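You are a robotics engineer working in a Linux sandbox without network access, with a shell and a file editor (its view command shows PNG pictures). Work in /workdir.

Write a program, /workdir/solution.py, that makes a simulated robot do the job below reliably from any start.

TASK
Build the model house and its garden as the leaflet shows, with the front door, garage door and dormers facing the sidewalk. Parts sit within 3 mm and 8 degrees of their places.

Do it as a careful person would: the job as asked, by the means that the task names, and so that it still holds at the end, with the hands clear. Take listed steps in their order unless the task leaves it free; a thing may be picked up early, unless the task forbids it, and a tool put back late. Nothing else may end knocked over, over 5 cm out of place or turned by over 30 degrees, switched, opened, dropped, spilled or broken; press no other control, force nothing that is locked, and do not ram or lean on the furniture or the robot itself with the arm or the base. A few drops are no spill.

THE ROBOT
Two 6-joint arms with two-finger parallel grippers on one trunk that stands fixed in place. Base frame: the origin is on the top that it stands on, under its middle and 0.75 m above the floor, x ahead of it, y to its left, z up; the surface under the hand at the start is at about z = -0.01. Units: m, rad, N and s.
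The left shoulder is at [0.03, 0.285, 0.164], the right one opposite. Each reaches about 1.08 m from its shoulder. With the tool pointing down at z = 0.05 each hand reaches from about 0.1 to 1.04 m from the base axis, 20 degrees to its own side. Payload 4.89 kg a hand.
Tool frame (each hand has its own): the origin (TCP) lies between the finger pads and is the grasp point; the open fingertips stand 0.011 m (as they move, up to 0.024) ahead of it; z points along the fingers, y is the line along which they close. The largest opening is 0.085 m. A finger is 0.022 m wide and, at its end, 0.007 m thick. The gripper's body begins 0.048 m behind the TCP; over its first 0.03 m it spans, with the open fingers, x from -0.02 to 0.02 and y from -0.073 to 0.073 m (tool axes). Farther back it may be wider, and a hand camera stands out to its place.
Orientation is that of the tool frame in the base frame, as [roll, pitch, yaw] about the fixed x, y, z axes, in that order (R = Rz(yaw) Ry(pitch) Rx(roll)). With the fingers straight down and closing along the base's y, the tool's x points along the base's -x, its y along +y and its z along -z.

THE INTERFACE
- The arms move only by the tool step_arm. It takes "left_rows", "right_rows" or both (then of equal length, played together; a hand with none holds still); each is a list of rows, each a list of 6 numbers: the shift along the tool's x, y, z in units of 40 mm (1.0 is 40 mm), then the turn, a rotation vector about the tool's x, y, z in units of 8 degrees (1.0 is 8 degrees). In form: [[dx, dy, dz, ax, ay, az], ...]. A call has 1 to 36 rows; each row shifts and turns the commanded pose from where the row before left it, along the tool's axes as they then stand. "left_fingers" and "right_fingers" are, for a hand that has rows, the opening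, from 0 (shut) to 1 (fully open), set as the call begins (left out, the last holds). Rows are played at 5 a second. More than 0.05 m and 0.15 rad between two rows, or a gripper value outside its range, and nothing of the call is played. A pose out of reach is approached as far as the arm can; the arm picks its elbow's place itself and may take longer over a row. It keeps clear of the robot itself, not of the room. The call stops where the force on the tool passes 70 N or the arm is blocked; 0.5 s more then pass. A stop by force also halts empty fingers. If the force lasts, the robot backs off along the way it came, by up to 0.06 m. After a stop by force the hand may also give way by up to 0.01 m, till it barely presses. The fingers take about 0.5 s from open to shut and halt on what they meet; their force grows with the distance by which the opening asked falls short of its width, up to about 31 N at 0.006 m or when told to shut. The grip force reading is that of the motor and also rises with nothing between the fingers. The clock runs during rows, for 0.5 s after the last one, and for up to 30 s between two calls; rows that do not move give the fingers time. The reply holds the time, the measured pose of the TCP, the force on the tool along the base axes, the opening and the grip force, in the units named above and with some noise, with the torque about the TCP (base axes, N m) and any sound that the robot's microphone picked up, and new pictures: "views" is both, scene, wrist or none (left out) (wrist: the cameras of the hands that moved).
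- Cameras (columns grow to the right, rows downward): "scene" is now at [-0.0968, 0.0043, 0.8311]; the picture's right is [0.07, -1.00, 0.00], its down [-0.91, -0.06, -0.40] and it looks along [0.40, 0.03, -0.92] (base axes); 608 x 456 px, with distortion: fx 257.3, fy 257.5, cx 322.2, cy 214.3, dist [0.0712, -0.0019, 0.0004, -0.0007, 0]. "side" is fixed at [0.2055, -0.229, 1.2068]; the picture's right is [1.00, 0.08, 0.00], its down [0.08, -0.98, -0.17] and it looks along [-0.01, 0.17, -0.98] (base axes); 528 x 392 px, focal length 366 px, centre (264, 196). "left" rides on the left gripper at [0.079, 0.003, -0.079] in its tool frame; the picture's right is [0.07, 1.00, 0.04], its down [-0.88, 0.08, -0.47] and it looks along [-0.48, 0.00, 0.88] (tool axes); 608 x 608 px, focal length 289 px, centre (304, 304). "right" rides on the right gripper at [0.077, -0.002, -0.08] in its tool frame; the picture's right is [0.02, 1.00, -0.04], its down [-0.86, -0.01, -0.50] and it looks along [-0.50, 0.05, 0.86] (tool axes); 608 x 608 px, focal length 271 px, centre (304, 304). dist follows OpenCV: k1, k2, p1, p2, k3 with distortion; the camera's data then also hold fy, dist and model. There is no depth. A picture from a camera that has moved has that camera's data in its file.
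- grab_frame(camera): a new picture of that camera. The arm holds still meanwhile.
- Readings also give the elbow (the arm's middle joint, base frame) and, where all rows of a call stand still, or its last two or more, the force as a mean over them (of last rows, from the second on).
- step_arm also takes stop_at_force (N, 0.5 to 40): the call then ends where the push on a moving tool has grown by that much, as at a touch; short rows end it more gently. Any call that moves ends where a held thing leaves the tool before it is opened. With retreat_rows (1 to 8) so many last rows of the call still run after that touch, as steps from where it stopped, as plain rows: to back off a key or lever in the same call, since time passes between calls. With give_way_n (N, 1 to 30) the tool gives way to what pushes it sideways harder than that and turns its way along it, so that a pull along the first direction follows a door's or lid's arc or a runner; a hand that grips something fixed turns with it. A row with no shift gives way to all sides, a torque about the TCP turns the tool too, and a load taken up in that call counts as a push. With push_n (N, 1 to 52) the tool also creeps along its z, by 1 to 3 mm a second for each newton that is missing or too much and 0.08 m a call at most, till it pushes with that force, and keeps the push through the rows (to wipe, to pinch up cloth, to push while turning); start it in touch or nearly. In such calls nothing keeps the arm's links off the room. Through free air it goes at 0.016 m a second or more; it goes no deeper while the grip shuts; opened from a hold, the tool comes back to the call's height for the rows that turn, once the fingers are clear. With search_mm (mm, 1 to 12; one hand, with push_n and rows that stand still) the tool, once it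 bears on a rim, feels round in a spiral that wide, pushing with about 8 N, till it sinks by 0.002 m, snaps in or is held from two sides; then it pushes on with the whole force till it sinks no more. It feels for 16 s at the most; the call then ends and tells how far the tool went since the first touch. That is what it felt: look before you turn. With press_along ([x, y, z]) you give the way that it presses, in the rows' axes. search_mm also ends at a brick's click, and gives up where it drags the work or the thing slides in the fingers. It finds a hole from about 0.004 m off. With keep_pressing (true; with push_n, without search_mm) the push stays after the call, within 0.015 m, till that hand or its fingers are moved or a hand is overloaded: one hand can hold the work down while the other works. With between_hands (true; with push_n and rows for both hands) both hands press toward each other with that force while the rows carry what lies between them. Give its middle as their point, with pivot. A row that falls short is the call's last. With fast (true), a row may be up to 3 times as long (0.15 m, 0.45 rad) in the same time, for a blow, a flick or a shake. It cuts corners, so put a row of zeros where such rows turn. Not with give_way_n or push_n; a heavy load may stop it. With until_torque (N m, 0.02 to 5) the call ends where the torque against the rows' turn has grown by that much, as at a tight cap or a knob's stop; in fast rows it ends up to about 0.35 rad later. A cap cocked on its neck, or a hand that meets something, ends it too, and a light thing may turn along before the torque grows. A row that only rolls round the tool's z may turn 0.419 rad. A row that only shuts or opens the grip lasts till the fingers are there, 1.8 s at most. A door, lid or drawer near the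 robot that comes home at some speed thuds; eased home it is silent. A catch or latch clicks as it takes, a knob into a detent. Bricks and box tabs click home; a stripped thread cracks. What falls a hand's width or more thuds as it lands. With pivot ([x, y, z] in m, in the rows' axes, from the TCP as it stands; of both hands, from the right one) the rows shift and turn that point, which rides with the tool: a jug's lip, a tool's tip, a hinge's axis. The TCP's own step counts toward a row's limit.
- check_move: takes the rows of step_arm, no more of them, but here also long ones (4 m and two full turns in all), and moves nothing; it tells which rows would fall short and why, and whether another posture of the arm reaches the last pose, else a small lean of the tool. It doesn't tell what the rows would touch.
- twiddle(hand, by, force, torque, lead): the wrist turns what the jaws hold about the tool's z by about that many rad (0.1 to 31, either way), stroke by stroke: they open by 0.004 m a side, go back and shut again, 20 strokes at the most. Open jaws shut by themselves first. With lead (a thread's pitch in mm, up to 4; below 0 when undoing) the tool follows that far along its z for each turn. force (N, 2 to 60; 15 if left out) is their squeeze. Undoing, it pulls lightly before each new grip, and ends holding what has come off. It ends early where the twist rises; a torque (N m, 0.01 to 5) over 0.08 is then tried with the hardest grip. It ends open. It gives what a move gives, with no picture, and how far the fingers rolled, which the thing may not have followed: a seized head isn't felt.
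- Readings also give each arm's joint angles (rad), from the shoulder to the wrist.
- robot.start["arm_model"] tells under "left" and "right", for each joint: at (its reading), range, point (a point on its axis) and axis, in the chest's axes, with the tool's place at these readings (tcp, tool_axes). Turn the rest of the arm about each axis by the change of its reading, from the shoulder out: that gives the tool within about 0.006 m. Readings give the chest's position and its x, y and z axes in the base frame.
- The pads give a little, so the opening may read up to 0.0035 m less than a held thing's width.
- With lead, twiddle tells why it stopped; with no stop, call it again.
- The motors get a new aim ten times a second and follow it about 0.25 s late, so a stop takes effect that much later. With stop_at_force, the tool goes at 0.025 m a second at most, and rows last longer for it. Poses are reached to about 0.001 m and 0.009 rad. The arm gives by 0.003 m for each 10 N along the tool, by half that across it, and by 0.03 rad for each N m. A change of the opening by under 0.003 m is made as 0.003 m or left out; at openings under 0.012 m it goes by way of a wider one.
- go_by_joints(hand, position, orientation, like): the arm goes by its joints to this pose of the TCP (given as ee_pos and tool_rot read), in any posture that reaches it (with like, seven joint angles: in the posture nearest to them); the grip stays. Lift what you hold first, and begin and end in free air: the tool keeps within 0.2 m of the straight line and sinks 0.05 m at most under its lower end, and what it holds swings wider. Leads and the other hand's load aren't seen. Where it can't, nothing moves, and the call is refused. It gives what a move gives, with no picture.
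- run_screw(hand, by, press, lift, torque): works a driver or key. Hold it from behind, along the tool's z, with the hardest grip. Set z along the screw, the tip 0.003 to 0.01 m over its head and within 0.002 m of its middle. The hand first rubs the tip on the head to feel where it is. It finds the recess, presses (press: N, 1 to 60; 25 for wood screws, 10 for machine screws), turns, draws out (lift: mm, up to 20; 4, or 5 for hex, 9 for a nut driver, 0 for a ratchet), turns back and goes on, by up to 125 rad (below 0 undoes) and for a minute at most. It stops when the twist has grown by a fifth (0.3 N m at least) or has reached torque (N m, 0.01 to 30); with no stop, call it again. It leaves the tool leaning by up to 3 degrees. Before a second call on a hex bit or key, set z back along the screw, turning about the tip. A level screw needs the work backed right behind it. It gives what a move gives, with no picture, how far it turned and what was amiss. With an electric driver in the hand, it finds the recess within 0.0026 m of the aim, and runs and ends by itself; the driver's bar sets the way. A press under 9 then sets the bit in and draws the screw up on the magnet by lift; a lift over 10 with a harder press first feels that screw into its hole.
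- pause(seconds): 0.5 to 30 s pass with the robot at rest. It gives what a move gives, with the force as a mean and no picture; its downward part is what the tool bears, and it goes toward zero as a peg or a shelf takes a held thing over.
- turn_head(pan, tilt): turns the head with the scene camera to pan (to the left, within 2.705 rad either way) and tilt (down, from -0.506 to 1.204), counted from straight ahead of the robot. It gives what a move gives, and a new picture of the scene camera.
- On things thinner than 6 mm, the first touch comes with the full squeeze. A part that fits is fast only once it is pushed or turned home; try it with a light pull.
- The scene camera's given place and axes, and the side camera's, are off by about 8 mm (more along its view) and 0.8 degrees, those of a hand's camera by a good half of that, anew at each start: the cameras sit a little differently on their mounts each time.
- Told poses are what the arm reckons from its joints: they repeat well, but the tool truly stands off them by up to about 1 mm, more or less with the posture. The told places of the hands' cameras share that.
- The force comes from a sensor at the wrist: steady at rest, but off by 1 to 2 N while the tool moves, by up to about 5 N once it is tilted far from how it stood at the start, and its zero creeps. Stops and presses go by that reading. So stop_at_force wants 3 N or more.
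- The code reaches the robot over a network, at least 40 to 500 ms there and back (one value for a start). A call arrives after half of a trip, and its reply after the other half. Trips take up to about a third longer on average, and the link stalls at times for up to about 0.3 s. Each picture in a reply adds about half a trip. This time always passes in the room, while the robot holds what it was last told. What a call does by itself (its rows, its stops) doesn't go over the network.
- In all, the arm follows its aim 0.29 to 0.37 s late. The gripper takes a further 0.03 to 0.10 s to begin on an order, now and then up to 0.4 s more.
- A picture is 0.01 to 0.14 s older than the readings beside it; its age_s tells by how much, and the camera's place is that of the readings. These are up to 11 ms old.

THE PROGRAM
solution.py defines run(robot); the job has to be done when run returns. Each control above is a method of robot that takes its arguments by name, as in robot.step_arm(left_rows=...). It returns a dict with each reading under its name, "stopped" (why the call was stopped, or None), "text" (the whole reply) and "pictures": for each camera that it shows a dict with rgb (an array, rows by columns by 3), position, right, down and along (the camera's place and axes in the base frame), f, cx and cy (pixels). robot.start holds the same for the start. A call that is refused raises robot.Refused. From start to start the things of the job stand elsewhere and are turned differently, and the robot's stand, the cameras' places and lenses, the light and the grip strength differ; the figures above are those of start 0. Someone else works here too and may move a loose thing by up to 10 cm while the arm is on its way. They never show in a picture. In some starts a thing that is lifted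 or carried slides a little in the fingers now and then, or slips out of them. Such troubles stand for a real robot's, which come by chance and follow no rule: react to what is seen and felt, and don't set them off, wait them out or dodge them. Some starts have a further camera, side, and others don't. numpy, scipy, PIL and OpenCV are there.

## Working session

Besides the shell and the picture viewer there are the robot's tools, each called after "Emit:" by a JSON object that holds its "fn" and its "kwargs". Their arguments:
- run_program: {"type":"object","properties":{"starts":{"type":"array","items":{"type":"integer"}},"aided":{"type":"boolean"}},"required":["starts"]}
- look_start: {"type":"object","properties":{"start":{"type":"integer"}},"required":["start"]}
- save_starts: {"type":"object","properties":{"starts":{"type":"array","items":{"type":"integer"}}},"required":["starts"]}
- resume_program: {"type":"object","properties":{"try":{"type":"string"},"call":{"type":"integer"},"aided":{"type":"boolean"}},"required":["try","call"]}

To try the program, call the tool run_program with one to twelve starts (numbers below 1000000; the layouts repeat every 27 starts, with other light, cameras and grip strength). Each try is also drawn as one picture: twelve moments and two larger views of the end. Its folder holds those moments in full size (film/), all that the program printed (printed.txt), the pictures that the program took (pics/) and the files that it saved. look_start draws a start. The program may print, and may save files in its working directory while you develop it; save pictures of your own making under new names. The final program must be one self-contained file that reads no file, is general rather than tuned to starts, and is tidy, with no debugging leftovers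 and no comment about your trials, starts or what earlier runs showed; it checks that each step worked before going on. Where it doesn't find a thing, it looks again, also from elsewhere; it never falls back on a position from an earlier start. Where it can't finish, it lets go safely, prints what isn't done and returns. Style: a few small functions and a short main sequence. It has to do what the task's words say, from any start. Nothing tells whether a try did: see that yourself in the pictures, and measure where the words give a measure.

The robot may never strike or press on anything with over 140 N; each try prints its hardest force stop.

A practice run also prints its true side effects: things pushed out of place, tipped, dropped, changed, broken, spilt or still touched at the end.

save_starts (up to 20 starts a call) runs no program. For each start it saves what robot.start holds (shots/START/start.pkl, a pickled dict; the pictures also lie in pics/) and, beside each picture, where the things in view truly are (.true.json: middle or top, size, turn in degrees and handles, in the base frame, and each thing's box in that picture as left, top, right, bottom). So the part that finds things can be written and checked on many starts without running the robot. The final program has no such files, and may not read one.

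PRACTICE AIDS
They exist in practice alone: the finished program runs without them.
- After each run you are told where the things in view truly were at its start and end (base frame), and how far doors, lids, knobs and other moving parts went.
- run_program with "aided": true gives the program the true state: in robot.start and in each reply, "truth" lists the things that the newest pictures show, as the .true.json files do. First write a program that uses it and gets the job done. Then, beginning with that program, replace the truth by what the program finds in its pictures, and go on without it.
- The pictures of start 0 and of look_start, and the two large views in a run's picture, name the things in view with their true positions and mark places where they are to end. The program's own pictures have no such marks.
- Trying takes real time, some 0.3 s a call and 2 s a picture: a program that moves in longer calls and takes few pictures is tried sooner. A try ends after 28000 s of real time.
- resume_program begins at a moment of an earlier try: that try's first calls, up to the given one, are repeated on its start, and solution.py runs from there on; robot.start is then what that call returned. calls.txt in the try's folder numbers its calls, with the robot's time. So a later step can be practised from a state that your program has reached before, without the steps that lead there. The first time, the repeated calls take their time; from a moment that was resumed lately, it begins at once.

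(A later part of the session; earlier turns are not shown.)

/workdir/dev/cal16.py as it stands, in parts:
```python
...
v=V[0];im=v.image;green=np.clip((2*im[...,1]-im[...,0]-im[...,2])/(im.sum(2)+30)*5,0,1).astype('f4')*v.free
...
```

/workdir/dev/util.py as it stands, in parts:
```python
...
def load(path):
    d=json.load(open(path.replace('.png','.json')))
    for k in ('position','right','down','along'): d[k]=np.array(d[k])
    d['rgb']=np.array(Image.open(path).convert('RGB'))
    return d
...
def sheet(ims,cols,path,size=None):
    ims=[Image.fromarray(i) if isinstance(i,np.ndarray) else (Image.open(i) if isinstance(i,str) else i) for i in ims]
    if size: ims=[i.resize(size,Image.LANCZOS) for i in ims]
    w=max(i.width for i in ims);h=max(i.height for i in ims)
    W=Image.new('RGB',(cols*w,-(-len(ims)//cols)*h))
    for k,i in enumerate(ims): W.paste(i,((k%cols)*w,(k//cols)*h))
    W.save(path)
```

```bash
cd /workdir && cat src/a_geometry.py src/b_shapes.py src/c_kit.py src/d_vision.py
```

```text
"""Builds the model house and its garden, step by step as in the leaflet."""
from dataclasses import dataclass, field, replace
from itertools import product

import cv2
import numpy as np
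from scipy import ndimage
from scipy.spatial import ConvexHull
from scipy.spatial.transform import Rotation

# ------------------------------------------------------------------ geometry

X, Y, Z = np.eye(3)
DEG = np.pi / 180
norm, inv = np.linalg.norm, np.linalg.inv


def unit(v):
    return v / np.maximum(norm(v, axis=-1, keepdims=True), 1e-12)


def dot(a, b):
    return np.einsum("...i,...i", a, b)


def pose(place=(0, 0, 0), axes=np.eye(3)):
    T = np.eye(4)
    T[:3, :3], T[:3, 3] = axes, place
    return T


def turn(vector):
    return Rotation.from_rotvec(vector).as_matrix()


def turn_vector(axes):
    return Rotation.from_matrix(axes).as_rotvec()


def axes_of(T):
    """The rotation of a pose that may also hold a scale."""
    return T[:3, :3] / norm(T[:3, 0])


def apply(T, points):
    return np.asarray(points, float) @ T[:3, :3].T + T[:3, 3]


def nudge(step, about):
    """The motion that turns by step[3:6] about a point and shifts by step[:3]."""
    R = turn(step[3:6])
    return pose(about + step[:3] - R @ about, R)


# -------------------------------------------------- shapes, in the kit's own mm


def rect(x0, x1, y0, y1, z):
    return np.array([(x0, y0, z), (x1, y0, z), (x1, y1, z), (x0, y1, z)], float)


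def patch(length, width, z, x=0, y=0):
    return rect(x - length / 2, x + length / 2, y - width / 2, y + width / 2, z)


def circle(radius, z, x=0, y=0, sides=12):
    a = np.arange(sides) * 2 * np.pi / sides
    return np.c_[x + radius * np.cos(a), y + radius * np.sin(a), z + 0 * a]


def box(length, width, z0, z1, x=0, y=0):
    return np.array([patch(length, width, z, x, y) for z in (z0, z1)])


def turned(profile, x=0, y=0, sides=24):
    return np.array([circle(radius, z, x, y, sides) for radius, z in profile])


def gabled(length, width, eaves, ridge):
    """A block under a pitched roof whose ridge runs along x."""
    w = width / 2
    section = [(-w, 0), (w, 0), (w, eaves), (0, ridge), (-w, eaves)]
    return np.array([[(x, y, z) for y, z in section] for x in (-length / 2, length / 2)])


def crosswise(points):
    return points @ turn(90 * DEG * Z).T


def panel(x, width, z0, z1, y):
    """The outline of a door or window in the front (y < 0) or back wall."""
    outline = rect(x - width / 2, x + width / 2, z0, z1, y)[:, [0, 2, 1]]
    return outline if y < 0 else outline[::-1]


def normal_of(outline):
    return unit(np.cross(outline, np.roll(outline, -1, 0)).sum(0))


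def faces_of(rings):
    """The faces of a convex solid given as a stack of rings, as lists of corner numbers."""
    k = np.arange(rings[..., 0].size).reshape(rings.shape[:2])
    n = np.roll(k, -1, 1)
    return [k[0, ::-1], k[-1], *np.stack([k[:-1], n[:-1], n[1:], k[1:]], -1).reshape(-1, 4)]


def spaced(a, b, step):
    count = int(norm(b - a) / step + 0.437) or 1
    return a + (np.arange(count)[:, None] + 0.5) / count * (b - a)


class Shape:
    """Coloured convex solids with outlines drawn on them, and points along all their edges."""

    def __init__(self, solids, marks=(), step=2.5):
        self.solids, self.marks, self.planes, edges = solids, marks, [], []
        for rings, _ in solids:
            corners, faces = rings.reshape(-1, 3), faces_of(rings)
            normals = np.array([normal_of(corners[f]) for f in faces])
            self.planes.append((normals, (normals @ corners.T).max(1)))
            beside = {(a, b): n for f, n in zip(faces, normals) for a, b in zip(f, np.roll(f, -1))}
            edges += [(corners[a], corners[b], n, beside[b, a]) for (a, b), n in beside.items() if a < b]
        for outline, _ in marks:
            n = normal_of(outline)
            edges += [(a, b, n, n) for a, b in zip(outline, np.roll(outline, -1, 0))]
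        samples = [(p, unit(b - a), n, m) for a, b, n, m in edges for p in spaced(a, b, step)]
        self.at, self.along, self.left, self.right = np.transpose(samples, (1, 0, 2))
        bend = dot(self.left, self.right)
        self.sharp = (bend < 0.72) | (bend > 1 - 1e-9)
        self.corners = np.vstack([rings.reshape(-1, 3) for rings, _ in solids])
        self.middle = (self.corners.min(0) + self.corners.max(0)) / 2
        self.radius = norm(self.corners - self.middle, axis=1).max()

    def hides(self, eye, points, grown=-0.15):
        """Which of the points this shape covers, as seen from the eye."""
        hidden = np.zeros(len(points), bool)
        close = norm(np.cross(self.middle - eye, unit(points - eye)), axis=1) < self.radius + max(grown, 0)
        if close.any():
            for normals, offsets in self.planes:
                speed = (points[close] - eye) @ normals.T + 1e-12
                share = (offsets + grown - normals @ eye) / speed
                enters = np.where(speed < 0, share, 0).max(1, initial=0)
                hidden[close] |= enters < np.where(speed > 0, share, 1).min(1, initial=1)
        return hidden

    def edges_from(self, eye):
        """The numbers of the edge points that show as an outline or a crease from the eye."""
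        sight = unit(eye - self.at)
        a, b = dot(sight, self.left), dot(sight, self.right)
        shown = np.flatnonzero((a * b < 0) | (self.sharp & (np.minimum(a, b) > 0.15)))
        return shown[~self.hides(eye, self.at[shown])]


# ------------------------------------------------------------------- the kit
# A part's x runs to the right and its y away from the sidewalk; z = 0 is its underside.
# Colours are shares of the table's colour.

WHITE, GREY, SLATE = (0.95, 0.95, 0.95), (0.85, 0.87, 0.9), (0.32, 0.34, 0.38)
BRICK, CLAY, BROWN = (0.55, 0.33, 0.3), (0.8, 0.62, 0.55), (0.68, 0.44, 0.32)
CREAM, WOOD, BARK = (0.95, 0.9, 0.7), (1.0, 0.78, 0.52), (0.32, 0.24, 0.2)
GRASS, LEAF, FIR, PANE = (0.45, 0.65, 0.33), (0.28, 0.44, 0.2), (0.16, 0.27, 0.2), (0.4, 0.45, 0.48)
PLATE_HEIGHT = 18


def pegs(apart, z, x=0, y=0):
    return [(turned([(3.9, z), (3.9, z + 5.7)], x + side * apart / 2, y, 12), BROWN) for side in (-1, 1)]


def storey(length, height, pegs_apart, colour, panels):
    return Shape([(box(length, 54, 0, height), colour), *pegs(pegs_apart, height)],
                 [(patch(length - 0.1, 53.9, height), CREAM), *panels])


def tree(crown, colour):
    trunk = turned([(3.9, 0.3), (3.9, crown[0][1])], sides=12)
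    return Shape([(turned(crown), colour), (trunk, BARK)])


def roof_pocket(length, width, x, y):
    outline = patch(length, width, 36, x, y)
    return outline - np.outer(abs(outline[:, 1]), Z) * 27.5 / 29.5


LAWNS = [[(-155, -83), (-48, -83), (-48, -23.8), (-68.4, -23.8), (-68.4, 8), (-100, 8), (-100, 62),
          (50, 62), (50, 57), (111.5, 57), (111.5, 3), (107.5, 3), (107.5, -83), (155, -83), (155, 95),
          (-155, 95)],
         [(-32, -83), (55.5, -83), (55.5, 3), (51.5, 3), (51.5, 8), (-11.6, 8), (-11.6, -23.8), (-32, -23.8)]]
LAWN_MARKS = [(np.pad(np.array(lawn), ((0, 0), (0, 1))), GRASS) for lawn in LAWNS]
LAWN = Shape([(box(310, 178, -0.1, 0, 0, 6), GRASS)], LAWN_MARKS, step=6)
PLATE = Shape([(box(322, 202, -PLATE_HEIGHT, 0), BARK), *pegs(100, 0, -25, 35), *pegs(32, 0, 81.5, 30)],
              [(rect(-155, 155, -95, 95, 0), GREY), *LAWN_MARKS,
               (patch(56.8, 14.8, 0, 12, -66), GRASS), (patch(70.8, 10.8, 0, -102, -70), GRASS),
               *[(circle(4.2, 0, x, y), FIR) for x, y in ((-132, 62), (-118, -28), (133, -48))]], step=4)

DECK = Shape([(box(56, 30, 0, 13), BROWN)], [(patch(11.6, 11.6, 13, x), BARK) for x in (-19, 19)])
GROUND_FLOOR = storey(150, 40, 76, BRICK, [
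    *[(panel(x, 16, 14, 31.5, 27), PANE) for x in (-46, 0, 46)], (panel(-59, 16, 14, 31.5, -27), PANE),
    (panel(-15, 16, 9, 35, -27), PANE), (panel(43, 36, 14, 31.5, -27), PANE)])
UPPER_FLOOR = storey(150, 32, 124, CREAM, [
    (panel(x, 14, 9, 25, y), PANE) for x in (-56, -20, 20, 56) for y in (-27, 27)])
GARAGE = storey(60, 34, 40, BRICK, [(panel(0, 47, 0.1, 27, -27), WHITE)])
GARAGE_ROOF = Shape([(gabled(60, 58, 8, 26), GREY)])
PORCH_ROOF = Shape([(crosswise(gabled(30, 56, 8, 20)), GREY)])
MAIN_ROOF = Shape([(gabled(156, 59, 8.5, 36), SLATE)], [
    *[(roof_pocket(22.8, 20.4, x, -14), SLATE) for x in (-34, 34)], (roof_pocket(14.8, 14.8, 62, 6), SLATE)])
COLUMN = Shape([(box(10.6, 10.6, 0.2, 39.8), WHITE)], step=2)
CHIMNEY = Shape([(box(13.6, 13.6, 0.2, 34.3), CLAY), (box(16, 16, 34.3, 37), GREY)], step=2)
DORMER = Shape([(crosswise(gabled(20, 22, 24, 32)), GREY)],
               [(panel(0, 14, 10.7, 21, y), PANE) for y in (-10, 10)], step=2)
HEDGE = Shape([(box(55, 13.6, 0.6, 20.4), LEAF)])
FENCE = Shape([(box(70, 10, 0, 6.5), WHITE), *[(box(4, 3, 6.5, 23, 8 * k), WHITE) for k in range(-4, 5)]])
ROUND_TREE = tree([(7.7, 26), (15.1, 32), (18, 40), (18, 50), (14.1, 59), (5, 64)], LEAF)
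CYPRESS = tree([(5.1, 22), (11, 28), (11, 47.5), (7.3, 69), (1, 86)], FIR)


# -------------------------------------------------------- measuring in pictures


@dataclass(eq=False)
class View:
    """A hand camera's picture, the camera's pose, and where the robot isn't in the way."""
    image: np.ndarray
    T: np.ndarray
    f: float
    centre: np.ndarray
    free: np.ndarray
    hand: str

    @property
    def eye(self):
        return self.T[:3, 3]

    def pixels(self, points):
        q = (points - self.eye) @ self.T[:3, :3]
        return q[..., :2] / np.maximum(q[..., 2:], 1e-4) * self.f + self.centre

    def rays(self, pixels):
        q = (pixels - self.centre) / self.f
        return unit(np.concatenate([q, np.ones_like(q[..., :1])], -1) @ self.T[:3, :3].T)

    def shows(self, points):
        return lookup(self.free, self.pixels(points))


def lookup(image, pixels):
    """The nearest pixels' values; those of the border for places outside."""
    u = np.clip(pixels[..., 0] + 0.5, 0, image.shape[1] - 1).astype(int)
    v = np.clip(pixels[..., 1] + 0.5, 0, image.shape[0] - 1).astype(int)
    return image[v, u]


def hidden_by(things, view, points, grown=-0.15):
    hidden = np.zeros(len(points), bool)
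    for thing in things:
        back = inv(thing.T)
        hidden |= thing.shape.hides(apply(back, view.eye), apply(back, points), grown)
    return hidden


def expected_edges(shape, T, view, others=()):
    """The shape's edge points in sight: their numbers, places, pixels and normals in the picture."""
    k = shape.edges_from(apply(inv(T), view.eye))
    k = k[view.shows(apply(T, shape.at[k]))]
    k = k[~hidden_by(others, view, apply(T, shape.at[k]))]
    points = apply(T, shape.at[k])
    pixels = view.pixels(points)
    along = unit(view.pixels(apply(T, shape.at[k] + 0.1 * shape.along[k])) - pixels)
    return k, points, pixels, along[:, ::-1] * (-1, 1)


def nearest_edges(view, pixels, normals, reach):
    """How far along each normal the picture has an edge, and how clear it is (0 to 1)."""
    if not len(pixels):
        return np.zeros((2, 0))
    steps = np.arange(-reach - 1.5, reach + 1.6, 0.5)
    line = pixels[:, None] + steps[:, None] * normals[:, None]
    along = (normals[:, ::-1] * (-1, 1))[:, None]
    profile = np.mean([cv2.remap(view.image, (line + k * along).astype(np.float32), None, cv2.INTER_LINEAR,
                                 borderMode=cv2.BORDER_REPLICATE) for k in (-1.5, 0, 1.5)], 0)
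    slope = norm(profile[:, 3:] - profile[:, :-3], axis=2)
    before, middle, after = slope[:, :-2], slope[:, 1:-1], slope[:, 2:]
    offsets = steps[1:-4] + 0.75
    peaks = (middle >= before) & (middle > after)
    best = np.argmax(peaks * np.sqrt(middle) * np.exp(-0.8 * (offsets / reach) ** 2), 1)
    a, b, c, found = (v[np.arange(len(best)), best] for v in (before, middle, after, peaks))
    fine = np.clip(0.5 * (c - a) / np.maximum(2 * b - a - c, 1e-6), -0.5, 0.5)
    return offsets[best] + 0.5 * fine, found * b ** 2 / (b ** 2 + 12 ** 2)


def adjust(scene, spread, reaches):
    """Finds the numbers x for which the (shape, pose, view, others) of scene(x) match their pictures.

    They start from zero, and spread tells how far each is likely to be off."""
    x = np.zeros(len(spread))
    for reach in reaches:
        found = []
        for shape, T, view, others in scene(x * spread):
            k, _, pixels, normals = expected_edges(shape, T, view, others)
            found.append((shape.at[k], pixels, normals, *nearest_edges(view, pixels, normals, reach)))
        slopes = np.transpose([np.concatenate([
            dot(view.pixels(apply(T, at)) - pixels, normals) * 1e4
            for (_, T, view, _), (at, pixels, normals, *_) in zip(scene((x + 1e-4 * e) * spread), found)])
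            for e in np.eye(len(x))])
        gaps, clear = (np.concatenate([f[i] for f in found]) for i in (3, 4))
        step = 0 * x
        for slack in (reach / 1.5, reach / 2, reach / 3, reach / 3):
            weighted = slopes.T * clear / (1 + ((gaps - slopes @ step) / slack) ** 2) ** 2
            step = np.linalg.solve(weighted @ slopes + np.eye(len(x)), weighted @ gaps - x)
        x += step
    return x * spread


def greenness(image):
    red, green, blue = np.moveaxis(image.astype(np.float32), -1, 0)
    return (2 * green - red - blue) / (red + green + blue + 30)


def in_green(view):
    """The view with nothing but the lawn's colour in it."""
    red, green, blue = np.moveaxis(view.image, -1, 0)
    lawn = np.clip((green - np.maximum(red, blue)) / (green + 15) * 6, 0, 1) * 100
    return replace(view, image=np.dstack([cv2.GaussianBlur(lawn, (0, 0), 1)] * 3))
```

```bash
cd /workdir && cat dev/core.py dev/util.py dev/tab.py dev/geo.py dev/cal2.py dev/lim.py dev/explore_base.py
```

```text
import glob as _g, os as _o
for _f in sorted(_g.glob('/workdir/src/*.py')): exec(compile(open(_f).read(),_f,'exec'))
import json, glob, numpy as np, os, pickle, cv2
from PIL import Image
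def load(path):
    d=json.load(open(path.replace('.png','.json')))
    for k in ('position','right','down','along'): d[k]=np.array(d[k])
    d['rgb']=np.array(Image.open(path).convert('RGB'))
    return d
def ray(p,u,v):
    x,y=(u-p['cx'])/p['f'],(v-p['cy'])/p.get('fy',p['f'])
    if 'dist' in p:
        K=np.array([[p['f'],0,p['cx']],[0,p['fy'],p['cy']],[0,0,1]])
        x,y=cv2.undistortPoints(np.array([[[u,v]]],float),K,np.array(p['dist']))[0,0]
    d=p['right']*x+p['down']*y+p['along']
    return d/np.linalg.norm(d)
def tri(obs):
    A=np.zeros((3,3));b=np.zeros(3)
    for p,u,v in obs:
        d=ray(p,u,v);M=np.eye(3)-np.outer(d,d);A+=M;b+=M@p['position']
    return np.linalg.solve(A,b)
def onz(p,u,v,z):
    d=ray(p,u,v);return p['position']+d*(z-p['position'][2])/d[2]
def sheet(ims,cols,path,size=None):
    ims=[Image.fromarray(i) if isinstance(i,np.ndarray) else (Image.open(i) if isinstance(i,str) else i) for i in ims]
    if size: ims=[i.resize(size,Image.LANCZOS) for i in ims]
    w=max(i.width for i in ims);h=max(i.height for i in ims)
    W=Image.new('RGB',(cols*w,-(-len(ims)//cols)*h))
    for k,i in enumerate(ims): W.paste(i,((k%cols)*w,(k//cols)*h))
    W.save(path)
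import json, glob, numpy as np, os, collections
def things(s):
    out={}
    for f in sorted(glob.glob(f'shots/{s}/pics/*.true.json')):
        for t in json.load(open(f))['things']:
            out[(t['name'],tuple(t['centre']))]=t
    return list(out.values())
if __name__=='__main__':
    S=sorted(int(x) for x in os.listdir('shots'))
    by=collections.defaultdict(list)
    for s in S:
        T=things(s)
        print(s,len(T), 'side' if os.path.exists(f'shots/{s}/pics/000_side.png') else '', [ (t['size'],t['foot_top_z']) for t in T if t['name']=='brick ground floor'], [(t['name'],t['tilt']) for t in T if t['tilt']])
        for t in T: by[t['name']].append(t)
    for n,L in by.items():
        c=np.array([t['centre'] for t in L]); z=np.array([t['size'] for t in L])
        print(n,len(L),c.min(0),c.max(0),z.min(0),z.max(0))
from core import *
from util import sheet,pickle,Image
np.set_printoptions(precision=3,suppress=True,linewidth=200)
def mkview(p,mask=True):
    im=p['rgb'].astype('f4')
    free=np.ones(im.shape[:2],bool)
    if mask:
        g=cv2.GaussianBlur(im,(0,0),1.5);dark=(g.max(2)<60)&(np.ptp(g,axis=2)<14)
        dark=ndimage.binary_closing(np.pad(dark,12,'edge'),iterations=7)[12:-12,12:-12]
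        lab,n=ndimage.label(dark);m=np.isin(lab,np.setdiff1d(lab[-1],[0]));m[:270]=0
        free=~ndimage.binary_dilation(m,iterations=9)
    free[:4]=free[-4:]=0;free[:,:4]=free[:,-4:]=0
    U,_,V=np.linalg.svd(np.c_[p['right'],p['down'],p['along']])
    return View(cv2.GaussianBlur(im,(0,0),.6),pose(p['position'],U@V),p['f'],np.array([p['cx'],p['cy']])-.5,free,p.get('hand'))
def draw(v,items,zoom=4,pad=12,size=None):
    px=np.vstack([expected_edges(s,T,v)[2] for s,T in items]+[np.zeros((0,2))])
    if not len(px): return Image.new('RGB',(size or 50,size or 50))
    c=(px.min(0)+px.max(0))/2;r=np.ptp(px,axis=0).max()/2+pad
    if size: zoom=size/(2*r)
    M=np.array([[zoom,0,-(c[0]-r)*zoom],[0,zoom,-(c[1]-r)*zoom]]);n=int(round(2*r*zoom))
    im=np.clip(cv2.warpAffine(v.image,M,(n,n),flags=cv2.INTER_CUBIC)*1.2,0,255).astype('u1')
    for q in px@M[:,:2].T+M[:,2]: cv2.circle(im,(int(q[0]*16),int(q[1]*16)),14,(255,0,255),-1,cv2.LINE_AA,4)
    return Image.fromarray(im[::-1,::-1])
def solve(state,x,sig,reaches,loss=.4):
    """state(x)-> list of (shape,T,view); x prior at its start with sigma sig"""
    x0=x.copy();x=x.copy()
    for reach in reaches:
        S=state(x);obs=[]
        for s,T,v in S:
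            k,P,px,n=expected_edges(s,T,v)
            d,w=nearest_edges(v,px,n,reach) if len(k) else (np.zeros(0),)*2
            obs.append((k,px,n,d,w))
        f=lambda S:np.concatenate([dot(v.pixels(apply(T,s.at[o[0]]))-o[1],o[2]) for (s,T,v),o in zip(S,obs)])
        J=np.stack([f(state(x+1e-6*sig*e))*1e6 for e in np.eye(len(x))],1)
        d,w=[np.concatenate([o[i] for o in obs]) for i in (3,4)];st=np.zeros(len(x))
        for c in (reach/2,reach/4,max(loss,reach/8),max(loss,reach/8)):
            W=w/(1+((d-J@st)/c)**2)**2*4
            st=np.linalg.solve(J.T@(W[:,None]*J)+np.eye(len(x)),J.T@(W*d)-(x-x0)/sig)
        x+=st*sig
    print('median residual',np.median(abs(d-J@st)),len(d))
    return x
from geo import *
import time
for name,run,T0 in(('cal16','006_start16',pose([.338,-.056,.013],turn(-95*DEG*Z)*.00106)),('cal0','004_start0',pose([.313,.018,.013],turn(-88*DEG*Z)*.00103))):
    V=[mkview(p) for p in pickle.load(open(f'../runs/{run}/log.pkl','rb')) if p['tag'][:5]=='plate']
    for sf in (.01,1e-6):
        t=time.time();tot=np.zeros(33)
        def scene(x):
            x=x+tot;T=nudge(x[:6],T0[:3,3])@T0@pose(axes=np.eye(3)*(1+x[30]));out=[]
            for v in VV:
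                i=6 if v.hand=='left' else 18
                out.append((s,T,replace(v,T=nudge(x[i+6:i+12],.31*X)@v.T@nudge(x[i:i+6],0*X),f=v.f*(1+x[31+(i>6)])),()))
            return out
        sp=np.array([.01]*3+[1e-6,1e-6,.05]+([.005]*3+[.01]*3+[.001]*6)*2+[.02,sf,sf])
        s,VV=LAWN,[in_green(v) for v in V];tot=tot+adjust(scene,sp,(16,12,8,4,3))
        s,VV=PLATE,V;y=adjust(scene,sp,(3,2,1.5));tot=tot+y
        print(name,(tot[:30]*1000).reshape(5,6),tot[30:],scene(0*y)[0][1][:3,3]*1000,norm(scene(0*y)[0][1][:3,0]),time.time()-t)
        print(np.round([np.median(abs(nearest_edges(v,*expected_edges(s,T,v)[2:],3)[0])) for s,T,v,_ in scene(0*y)],2))
    pickle.dump(tot,open(name+'.pkl','wb'))
from util import *
import re,collections
np.set_printoptions(precision=3,suppress=True,linewidth=200)
Z=np.array([0,0,1.])
def unit(v): return v/np.linalg.norm(v)
def caps(s,p,R,w=.085):
    x,y,z=R.T
    S=np.array([.06,.42*s,.164]);W=p-.242*z;D=W-S
    a=np.arctan2(D[1],D[0])+s*np.arcsin(min(1,.134/np.hypot(D[0],D[1])))
    e=np.array([np.cos(a),np.sin(a),0]);n=np.cross(Z,e);m=-s*n
    u=unit(np.cross(z,n));V=W-.1*u;r,h=(V-S)@e,(V-S)[2];d=np.hypot(r,h)
    q2=np.arctan2(r,h)-np.arccos(np.clip((.425**2+d*d-.392**2)/(2*.425*d),-1,1))
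    q4=np.arccos(np.clip((d*d-.425**2-.392**2)/(2*.425*.392),-1,1))
    E=S+.425*(np.sin(q2)*e+np.cos(q2)*Z)
    return dict(base=(S-.164*Z,S+.02*Z,.06),sh=(S+.038*m,S+.158*m,.06),up=(S+.138*m,E+.138*m,.05),el=(E+.027*m,E+.147*m,.055),fore=(E+.007*m,V-.127*m,.038),
      w1=(V-.147*m,V-.007*m,.04),w2=(V-.01*u,W+.01*u,.04),w3=(W-.02*z,W+.15*z,.04),cam=(p+.085*x-.092*z,p-.04*x-.1*z,.02),
      link=(p+.06*y-.04*z,p-.06*y-.04*z,.015),link2=(p+.06*y-.08*z,p-.06*y-.08*z,.015),f1=(p+.05*y,p-.05*y,.012)),(a,q2,q4)
def dist(A,B):
    t=np.linspace(0,1,60)[:,None];P=A[0]+t*(A[1]-A[0]);d=B[1]-B[0];k=np.clip((P-B[0])@d/(d@d),0,1)
    return np.linalg.norm(P-B[0]-k[:,None]*d,axis=1).min()-A[2]-B[2]
D=pickle.load(open('../runs/006_start2/limits.pkl','rb'))
res=collections.defaultdict(list)
for kind,P,text,qr,dt in D:
    m=re.search(r'\(row (\d+): ([^;]*); short by ([\d.]+) m and ([\d.]+)',text)
    if not m: res[kind,'ok'].append(0);continue
    k=int(m[1])
    if k<=4: res[kind,'early',m[2]].append(0);continue
    p=P[k][0]+unit(P[k-1][0]-P[k][0])*float(m[3])
    C,q=caps(1,p,P[k][1])
    a=qr[0]+np.arcsin(.134/.38);pr=np.array([.06+.38*np.cos(a),-.42+.38*np.sin(a),.35]);e=np.array([np.cos(qr[0]),np.sin(qr[0]),0])
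    O,_=caps(-1,pr,np.c_[-e,np.cross(Z,e),-Z])
    pairs={}
    for n in C:
        if n not in('base','sh','up','el','fore'):
            for o in('base','sh','up'): pairs[n,o]=dist(C[n],C[o])
        if n in('cam','link','link2','f1'): pairs[n,'fore']=dist(C[n],C['fore'])
        if n!='base':
            for o in O: pairs[n,'O'+o]=dist(C[n],O[o])
            pairs[n,'foot']=dist(C[n],(0*Z,.1*Z,.05));pairs[n,'mast']=dist(C[n],(np.array([0,0,.1]),np.array([-.1,0,.85]),.02))
    b=min(pairs,key=pairs.get)
    res[(kind,m[2])+(b if 'meet' in m[2] else ())].append(pairs[b] if 'meet' in m[2] else q[2])
for k in sorted(res): print(k,len(res[k]),np.percentile(res[k],[0,25,50,75,100]) if np.any(res[k]) else '')
L=pickle.load(open('../runs/004_start0/log.pkl','rb'))
p=[p for p in L if p['tag']=='post'][0]
im=np.ascontiguousarray(p['rgb']);im=cv2.resize(im,None,fx=3,fy=3,interpolation=cv2.INTER_CUBIC)
for x in np.arange(-.1,.101,.05):
    for z in np.arange(0,.51,.05):
        d=np.array([x,0,z])-p['position'];u=(d@p['right']/(d@p['along'])*p['f']+p['cx'])*3;v=(d@p['down']/(d@p['along'])*p['f']+p['cy'])*3
        cv2.circle(im,(int(u),int(v)),3,(255,0,0) if abs(x)>.01 else (0,255,0),-1)
Image.fromarray(im[::-1,::-1][300:1650,750:1350]).resize((400,900)).save('../view/a.png')
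import numpy as np, time, pickle
from scipy.spatial.transform import Rotation as Rot
DOWN=np.diag([-1.,1.,-1.])
def Rz(a): return Rot.from_rotvec([0,0,a]).as_matrix()
def Ry(a): return Rot.from_rotvec([0,a,0]).as_matrix()
def Rx(a): return Rot.from_rotvec([a,0,0]).as_matrix()
rad=np.radians
def unit(v): return v/np.linalg.norm(v)
SIDE={'left':1,'right':-1}
def wrist_axis(h,p,z):
    s=SIDE[h];W=p-.242*z-[.06,.42*s,.164]
    a=np.arctan2(W[1],W[0])+s*np.arcsin(min(1,.134/np.hypot(W[0],W[1])))
    return unit(np.cross(z,[-np.sin(a),np.cos(a),0]))
def roll(h,p,R):
    u=wrist_axis(h,p,R[:,2]);return np.arctan2(np.cross(u,-R[:,0])@-R[:,2],-u@R[:,0])
def frame(h,p,z,r):
    x=-Rot.from_rotvec(-z*r).apply(wrist_axis(h,p,z));return np.c_[x,np.cross(z,x),z]
def tip(w): return np.sqrt(.0575**2-(w/2-.0057)**2)-.033
class Bot:
    def __init__(s,robot): s.r=robot; s.o=robot.start; s.log=[]
    def pose(s,h): return np.array(s.o[h+'_ee_pos']),Rot.from_euler('xyz',s.o[h+'_tool_rot']).as_matrix()
    def rows(s,h,p,R,step=.04,turn=.12):
        p0,R0=s.pose(h);p=np.array(p,float);r0,r1=roll(h,p0,R0),np.clip(roll(h,p,R),-3.02,3.02)
        n=1
        while True:
            P=[(p0+(p-p0)*t,frame(h,p0+(p-p0)*t,unit(R0[:,2]*(1-t)+R[:,2]*t),r0+(r1-r0)*t)) for t in np.linspace(0,1,n+1)]
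            out=np.array([[*(a[1].T@(b[0]-a[0])),*Rot.from_matrix(a[1].T@b[1]).as_rotvec()] for a,b in zip(P,P[1:])])
            m=max(np.linalg.norm(out[:,:3],axis=1).max()/step,np.linalg.norm(out[:,3:],axis=1).max()/turn,abs(r1-r0)/n/.3)
            if m<=1: break
            n=max(n+1,int(n*m))
        return (out/([.04]*3+[rad(8)]*3)).tolist()
    def move(s,h,p,R=None,fingers=None,step=.04,quiet=False,**kw):
        if R is None: R=s.pose(h)[1]
        rows=s.rows(h,p,R,step)
        for i in range(0,len(rows),36):
            a={h+'_rows':rows[i:i+36]}
            if fingers is not None: a[h+'_fingers']=float(np.clip(fingers/.085,0,1))
            s.o=s.r.step_arm(**a,**kw)
            if s.o['stopped']: break
        q,Q=s.pose(h)
        say(h,'t',s.o['time'],'to',np.round(p,4),'err',np.round((q-p)*1000,1),np.round(Rot.from_matrix(Q@R.T).as_rotvec(),4),s.o['stopped'],'roll %.3f'%roll(h,q,Q),s.o[h+'_joint angles'][-1],s.o[h+'_force'],s.o[h+'_width'],s.o[h+'_grip_force'],s.extra())
        return np.linalg.norm(q-p)<.004
    def extra(s):
        return {k:v for k,v in s.o.items() if k not in s.r.start and 'allow a turn' not in k}
    def grab(s,h,tag=''):
        s.o=s.r.pause(seconds=.5)
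        o=s.r.grab_frame(camera=h);p=dict(o['pictures'][h]);p['tag']=tag;p['hand']=h;p['truth']=o.get('truth')
        p['obs']={k:v for k,v in s.o.items() if k not in('pictures','truth','text')};s.log.append(p);return p
    def save(s): pickle.dump(s.log,open('log.pkl','wb'))
CAM=np.array([.079,0,-.079])
def aim(target,yaw,tilt,dist,off=15,side=0):
    R=Rz(rad(yaw))@Rx(rad(side))@Ry(-rad(tilt))@DOWN
    d=R@[-np.sin(rad(off)),0,np.cos(rad(off))]
    return np.array(target)-d*dist-R@CAM,R
PARK={'left':[.42,.55,.30],'right':[.42,-.55,.30]}
def say(*a): print(*a,file=open('log.txt','a'))
```

View /workdir/start0/pics/000_scene.png

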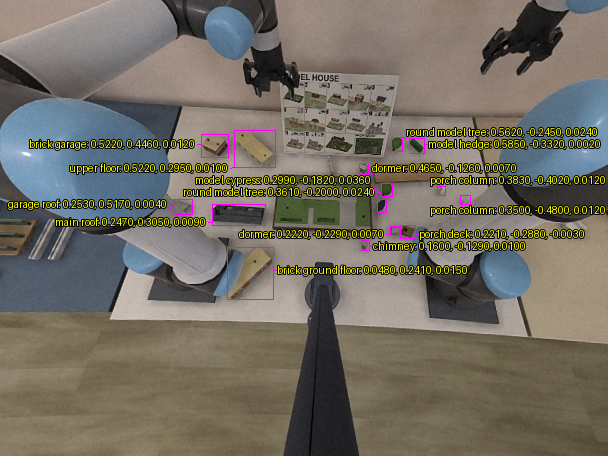

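View /workdir/view/leaf.png

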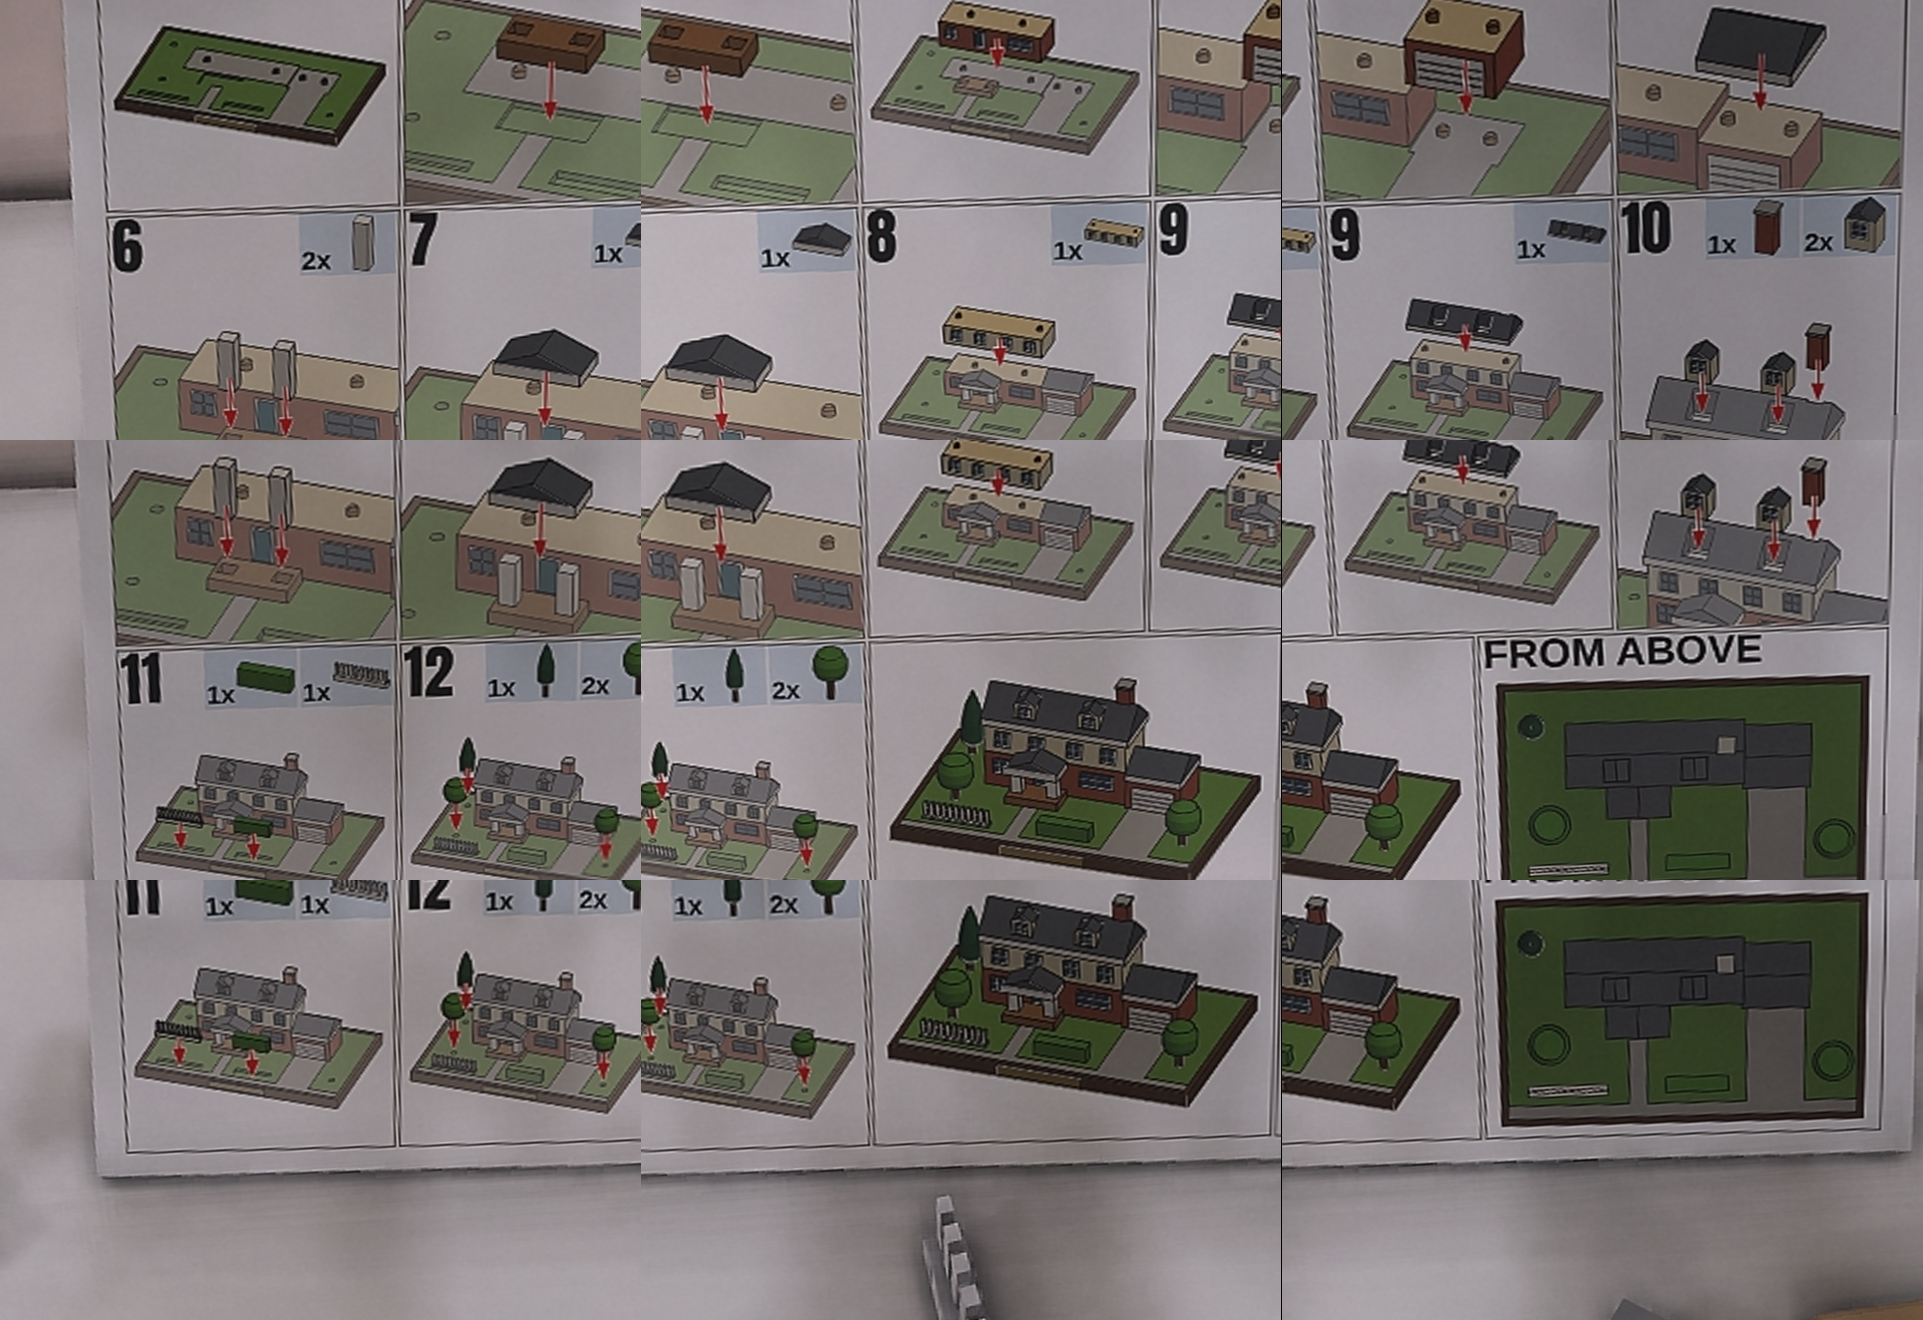

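```bash
cd /workdir && cat dev/cal16.py && cat shots/0/pics/000_scene.true.json | head -c 2500; ls shots/0 shots/0/pics; python3 -c "
import pickle
d=pickle.load(open('shots/0/start.pkl','rb'))
print({k:(v if k not in ('pictures','text','arm_model') else '...') for k,v in d.items()})
print(d['arm_model'])
for n,p in d['pictures'].items(): print(n,{k:(v if k!='rgb' else v.shape) for k,v in p.items()})
"
```

```text
from plate import *
x0=pickle.load(open('plate0.pkl','rb'));s=plate(tuple(x0[24:]))
L=[p for p in pickle.load(open('../runs/006_start16/log.pkl','rb')) if p['tag'][:5]=='plate']
V=[mkview(p) for p in L]
v=V[0];im=v.image;green=np.clip((2*im[...,1]-im[...,0]-im[...,2])/(im.sum(2)+30)*5,0,1).astype('f4')*v.free
gx,gy=np.meshgrid(np.arange(.05,.55,.002),np.arange(-.3,.3,.002),indexing='ij')
flat=lookup(green,v.pixels(np.stack([gx,gy,0*gx+.0115],-1)))
tpl=np.zeros((230,350),'f4');tpl[32:210,20:330]=1;tpl[123:177,75:225]=0;tpl[118:172,226:286]=0;tpl[:118,230:282]=0;tpl[:92,127:143]=0
best=[]
for a in np.arange(-110,-70,1.):
    u,w=np.meshgrid(np.arange(-70,71)*.002,np.arange(-95,96)*.002,indexing='ij');q=np.stack([u,w,0*u],-1)@turn(a*DEG*Z)/.0010818
    r=cv2.matchTemplate(flat,lookup(tpl,q[...,:2]+(175,115)),cv2.TM_CCOEFF_NORMED);i,j=np.unravel_index(r.argmax(),r.shape);best.append((r.max(),a,gx[i+70,0],gy[0,j+95]))
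_,a,cx,cy=max(best);print(max(best))
T0=pose([cx,cy,.0115],turn(a*DEG*Z)*.0010818)
def state(x):
    T=nudge(x[:6],T0[:3,3])@T0@pose(axes=np.eye(3)*(1+x[30]));out=[]
    for v in V:
        i=6 if v.hand=='left' else 18
        out.append((s,T,replace(v,T=nudge(x[i+6:i+12],.31*X)@v.T@nudge(x[i:i+6],0*X))))
    return out
x=solve(state,np.zeros(31),np.array([.01]*3+[1e-6,1e-6,.05]+([.005]*3+[.01]*3+[.001]*6)*2+[.01]),(12,9,6,4,3,2,1.5,1.5))
print((x[:30]*1000).reshape(5,6),x[30],state(x)[0][1][:3,3]*1000);pickle.dump(x,open('cal16.pkl','wb'))
import io,contextlib
for s_,T,v in state(x):
    k,P,px,n=expected_edges(s_,T,v);d,w=nearest_edges(v,px,n,4)
    f=io.StringIO()
    with contextlib.redirect_stdout(f): y=solve(lambda y:[(s_,nudge(y,T[:3,3])@T,v)],np.zeros(6),np.array([.01]*6),(8,6,4,2,1.5))
    print(v.hand,np.median(abs(d)),np.round(y*1000,1),f.getvalue().strip())
print({k:v for k,v in L[5].items() if k not in('rgb','truth','obs')})
S=state(x);sheet([draw(S[i][2],[S[i][:2]],size=640) for i in (5,9)],2,'../view/a.png')
{"time_s": 0.0, "things": [{"name": "brick ground floor", "centre": [0.048, 0.241, 0.015], "size": [0.158, 0.057, 0.049], "yaw": 140.0, "tilt": 0, "foot_top_z": [-0.01, 0.039], "box": [227, 247, 273, 299]}, {"name": "upper floor", "centre": [0.522, 0.295, 0.01], "size": [0.158, 0.057, 0.04], "yaw": 49.0, "tilt": 0, "foot_top_z": [-0.01, 0.031], "box": [234, 130, 275, 167]}, {"name": "main roof", "centre": [0.247, 0.305, 0.009], "size": [0.165, 0.062, 0.038], "yaw": 90.0, "tilt": 0, "foot_top_z": [-0.01, 0.028], "box": [212, 204, 265, 225]}, {"name": "dormer", "centre": [0.465, -0.126, 0.007], "size": [0.023, 0.021, 0.034], "yaw": -26.0, "tilt": 0, "foot_top_z": [-0.01, 0.024], "box": [359, 163, 368, 174]}, {"name": "dormer", "centre": [0.222, -0.229,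 0.007], "size": [0.023, 0.021, 0.034], "yaw": -176.0, "tilt": 0, "foot_top_z": [-0.01, 0.024], "box": [390, 226, 399, 235]}, {"name": "chimney", "centre": [0.16, -0.129, 0.01], "size": [0.017, 0.017, 0.039], "yaw": 148.0, "tilt": 0, "foot_top_z": [-0.01, 0.029], "box": [361, 240, 369, 250]}, {"name": "brick garage", "centre": [0.522, 0.446, 0.012], "size": [0.063, 0.057, 0.042], "yaw": 66.0, "tilt": 0, "foot_top_z": [-0.01, 0.033], "box": [201, 134, 228, 157]}, {"name": "garage roof", "centre": [0.253, 0.517, 0.004], "size": [0.063, 0.061, 0.027], "yaw": -107.0, "tilt": 0, "foot_top_z": [-0.01, 0.018], "box": [173, 199, 192, 214]}, {"name": "porch deck", "centre": [0.221, -0.288, -0.003], "size": [0.059, 0.032, 0.014], "yaw": -108.0, "tilt": 0, "foot_top_z": [-0.01, 0.004], "box": [400, 225, 415, 238]}, {"name": "porch roof", "centre": [0.257, -0.441, 0.001], "size": [0.059, 0.032, 0.021], "yaw": 174.0, "tilt": 0, "foot_top_z": [-0.01, 0.012]}, {"name": "porch column", "centre": [0.35, -0.48, 0.012], "size": [0.012, 0.012, 0.042], "yaw": -49.0, "tilt": 0, "foot_top_z": [-0.01, 0.033], "box": [460, 195, 470, 204]}, {"name": "porch column", "centre": [0.383, -0.402, 0.012], "size": [0.012, 0.012, 0.042], "yaw": 7.0, "tilt": 0, "foot_top_z": [-0.01, 0.033], "box": [437, 186, 445, 195]}, {"name": "round model tree", "centre": [0.361, -0.2, 0.024], "size": [0.038, 0.038, 0.068], "yaw": -34.0, "tilt": 0, "foot_top_z": [-0.01, 0.058], "box": [381, 183, 392, 196]}, {"name": "round model tree", "centre": [0.562, -0.245, 0.024], "size": [0.038, 0.038, 0.068], "yaw": -120.0, "tilt": 0, "foot_top_z": [-0.01, 0.058], "box": [391, 137, 402, 151]}, {"name": "model cypress", "centre": [0.299, -0.182, 0.036], "size": [0.023, 0shots/0:
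pics
start.pkl

shots/0/pics:
000_left.json
000_left.png
000_left.true.json
000_right.json
000_right.png
000_right.true.json
000_scene.json
000_scene.png
000_scene.true.json
000_side.json
000_side.png
000_side.true.json
{'stopped': None, 'text': '...', 'time': 0.0, 'left_ee_pos': [0.5322, 0.1768, 0.26], 'left_tool_rot': [3.141, 0.0, -3.142], 'left_force': [0.0, 0.0, 0.0], 'left_wrist_torque': [0.0, 0.0, 0.0], 'left_width': 0.0852, 'left_grip_force': 0.0, 'left_joint angles': [0.22, 0.075, 0.0, 1.716, 1.791, 1.571, 0.22], 'left_elbow': [0.09, 0.4061, 0.5881], 'right_ee_pos': [0.5809, -0.4435, 0.3271], 'right_tool_rot': [3.141, 0.002, -3.141], 'right_force': [0.0, 0.0, 0.0], 'right_wrist_torque': [0.0, 0.0, 0.0], 'right_width': 0.0852, 'right_grip_force': 0.0, 'right_joint angles': [-0.305, 0.028, 0.0, 1.592, 1.623, 1.571, -0.304], 'right_elbow': [0.0741, -0.4169, 0.589], 'chest position': [0.0, -0.0, 0.164], 'chest axes': [[1.0, 0.0, 0.0], [0.0, 1.0, 0.0], [0.0, 0.0, 1.0]], 'head pan, tilt': [0.068, 1.157], 'pictures': '...', 'arm_model': '...'}
{'left': {'at': [0.22026, 0.07505, 0.0, 1.71636, 1.79106, 1.57027, 0.22078], 'range': [[-2.96706, 2.96706], [-1.65806, 1.95477], [0.0, 0.0], [0.03491, 2.86234], [-1.15192, 4.76475], [-2.96706, 2.96706], [-3.05433, 3.05433]], 'point': [[0.06, 0.42, 0.0], [0.0298, 0.2853, 0.0], [0.0298, 0.2853, 0.0], [0.0895, 0.4062, 0.4238], [0.4628, 0.3226, 0.3381], [0.435, 0.1987, 0.3381], [0.5326, 0.1768, 0.2381]], 'axis': [[0.0, 0.0, -1.0], [0.2186, 0.9758, 0.0], [0.0, 0.0, 0.0], [0.2186, 0.9758, 0.0], [-0.2186, -0.9758, 0.0], [0.9758, -0.2186, -0.0002], [0.0003, 0.0005, 1.0]], 'slides': [False, False, False, False, False, False, False], 'tcp': [0.5325, 0.1767, 0.0961], 'tool_axes': [[-1.0, -0.0004, 0.0003], [-0.0004, 1.0, -0.0005], [-0.0003, -0.0005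, -1.0]]}, 'right': {'at': [-0.30473, 0.02862, 0.0, 1.59244, 1.62263, 1.57115, -0.30439], 'range': [[-2.96706, 2.96706], [-1.65806, 1.95477], [0.0, 0.0], [0.03491, 2.86234], [-1.15192, 4.76475], [-2.96706, 2.96706], [-3.05433, 3.05433]], 'point': [[0.06, -0.42, 0.0], [0.1014, -0.2884, 0.0], [0.1014, -0.2884, 0.0], [0.0737, -0.417, 0.4249], [0.4471, -0.5344, 0.4052], [0.4852, -0.4133, 0.4052], [0.5808, -0.4434, 0.3054]], 'axis': [[0.0, 0.0, 1.0], [0.3, 0.9539, 0.0], [0.0, 0.0, 0.0], [0.3, 0.9539, 0.0], [-0.3, -0.9539, 0.0], [-0.9539, 0.3, -0.0017], [0.0015, -0.0009, -1.0]], 'slides': [False, False, False, False, False, False, False], 'tcp': [0.581, -0.4435, 0.1634], 'tool_axes': [[-1.0, 0.0003, -0.0015], [0.0003, 1.0, -0.0009], [0.0015, -0.0009, -1.0]]}}
scene {'position': array([-0.0968,  0.0043,  0.8311]), 'right': array([ 0.0684, -0.9977,  0.    ]), 'down': array([-0.9134, -0.0627, -0.4023]), 'along': array([ 0.4013,  0.0275, -0.9155]), 'f': 257.3, 'cx': 322.2, 'cy': 214.3, 'fy': 257.5, 'dist': array([ 0.0712, -0.0019,  0.0004, -0.0007,  0.    ]), 'model': 'radial', 'age_s': 0.122, 'rgb': (456, 608, 3)}
right {'position': array([ 0.5039, -0.4455,  0.4081]), 'right': array([-0.0189,  0.9988,  0.0443]), 'down': array([ 0.8637, -0.006 ,  0.504 ]), 'along': array([ 0.5037,  0.0477, -0.8626]), 'f': 271.1, 'cx': 304.0, 'cy': 304.0, 'age_s': 0.109, 'rgb': (608, 608, 3)}
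left {'position': array([0.4541, 0.181 , 0.3386]), 'right': array([-0.0684,  0.9968, -0.0427]), 'down': array([0.8768, 0.0804, 0.4743]), 'along': array([ 0.4761, -0.0051, -0.8794]), 'f': 289.3, 'cx': 304.0, 'cy': 304.0, 'age_s': 0.127, 'rgb': (608, 608, 3)}
side {'position': array([ 0.2055, -0.229 ,  1.2068]), 'right': array([0.9971, 0.0768, 0.    ]), 'down': array([ 0.0756, -0.982 , -0.1732]), 'along': array([-0.0133,  0.1727, -0.9849]), 'f': 365.9, 'cx': 264.0, 'cy': 196.0, 'age_s': 0.12, 'rgb': (392, 528, 3)}
```

```bash
cd /workdir/dev && cat > q.py <<'E'
from util import *
L=[]
for r in ('004_start0','005_start0','006_start16'):
    D=pickle.load(open(f'../runs/{r}/log.pkl','rb'))
    print(r,[p['tag'] for p in D if p['tag'].endswith('high') or ':' not in p['tag']])
    for h in('left','right'):
        q=np.array([p['obs'][h+'_joint angles'] for p in D if p['hand']==h])
        if len(q)<12: continue
        out=[]
        for j in (0,1,3,4,5,6):
            st=np.linspace(.0015,.003,300001)
            z=np.exp(2j*np.pi*np.unique(q[:,j])[None]/st[:,None]).mean(1);k=abs(z).argmax()
            out.append('%.6f %.2f ph%.2f'%(st[k],abs(z[k]),np.angle(z[k])/2/np.pi))
        print(h,len(q),out)
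D=pickle.load(open(f'../runs/005_start0/log.pkl','rb'))
H=[p for p in D if p['tag'].endswith('high')]
sheet([p['rgb'][::-1,::-1] for p in H[:6]],3,'../view/a.png')
E
python3 q.py
```

```text
004_start0 ['plate', 'plate', 'plate', 'plate', 'plate', 'plate', 'plate', 'plate', 'plate', 'plate', 'plate', 'plate', 'plate', 'plate', 'plate', 'plate', 'plate', 'plate', 'plate', 'plate', 'plate', 'plate', 'plate', 'plate', 'plate', 'plate', 'plate', 'plate', 'plate', 'plate', 'gripper', 'gripper', 'gripper', 'gripper', 'gripper', 'post', 'leaflet', 'scene']
left 24 ['0.001698 0.63 ph0.33', '0.002342 0.51 ph-0.04', '0.002340 0.68 ph0.50', '0.002341 0.60 ph0.21', '0.001808 0.68 ph-0.08', '0.001745 0.77 ph0.02']
right 13 ['0.002346 0.67 ph0.45', '0.002344 0.61 ph-0.12', '0.002707 0.66 ph0.23', '0.001723 0.65 ph0.03', '0.001723 0.62 ph-0.40', '0.002641 0.71 ph0.43']
005_start0 ['model hedge:high', 'model cypress:high', 'round model tree:high', 'porch column:high', 'porch roof:high', 'porch deck:high', 'garage roof:high', 'brick garage:high', 'chimney:high', 'dormer:high', 'main roof:high', 'upper floor:high']
left 52 ['0.001988 0.78 ph0.44', '0.001857 0.57 ph0.03', '0.002343 0.64 ph0.39', '0.002342 0.64 ph-0.09', '0.002355 0.57 ph0.18', '0.002333 0.50 ph0.23']
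right 50 ['0.002341 0.60 ph0.04', '0.002342 0.57 ph0.12', '0.001747 0.55 ph-0.03', '0.001745 0.61 ph0.48', '0.002379 0.62 ph-0.48', '0.002342 0.57 ph0.00']
006_start16 []
left 23 ['0.002413 0.66 ph-0.40', '0.001745 0.63 ph0.03', '0.002342 0.69 ph-0.09', '0.002342 0.65 ph0.18', '0.002556 0.65 ph-0.27', '0.002744 0.61 ph-0.44']
right 24 ['0.002098 0.58 ph0.47', '0.001746 0.59 ph0.03', '0.002342 0.68 ph-0.02', '0.002341 0.77 ph0.08', '0.002327 0.66 ph0.18', '0.002239 0.60 ph0.45']
```

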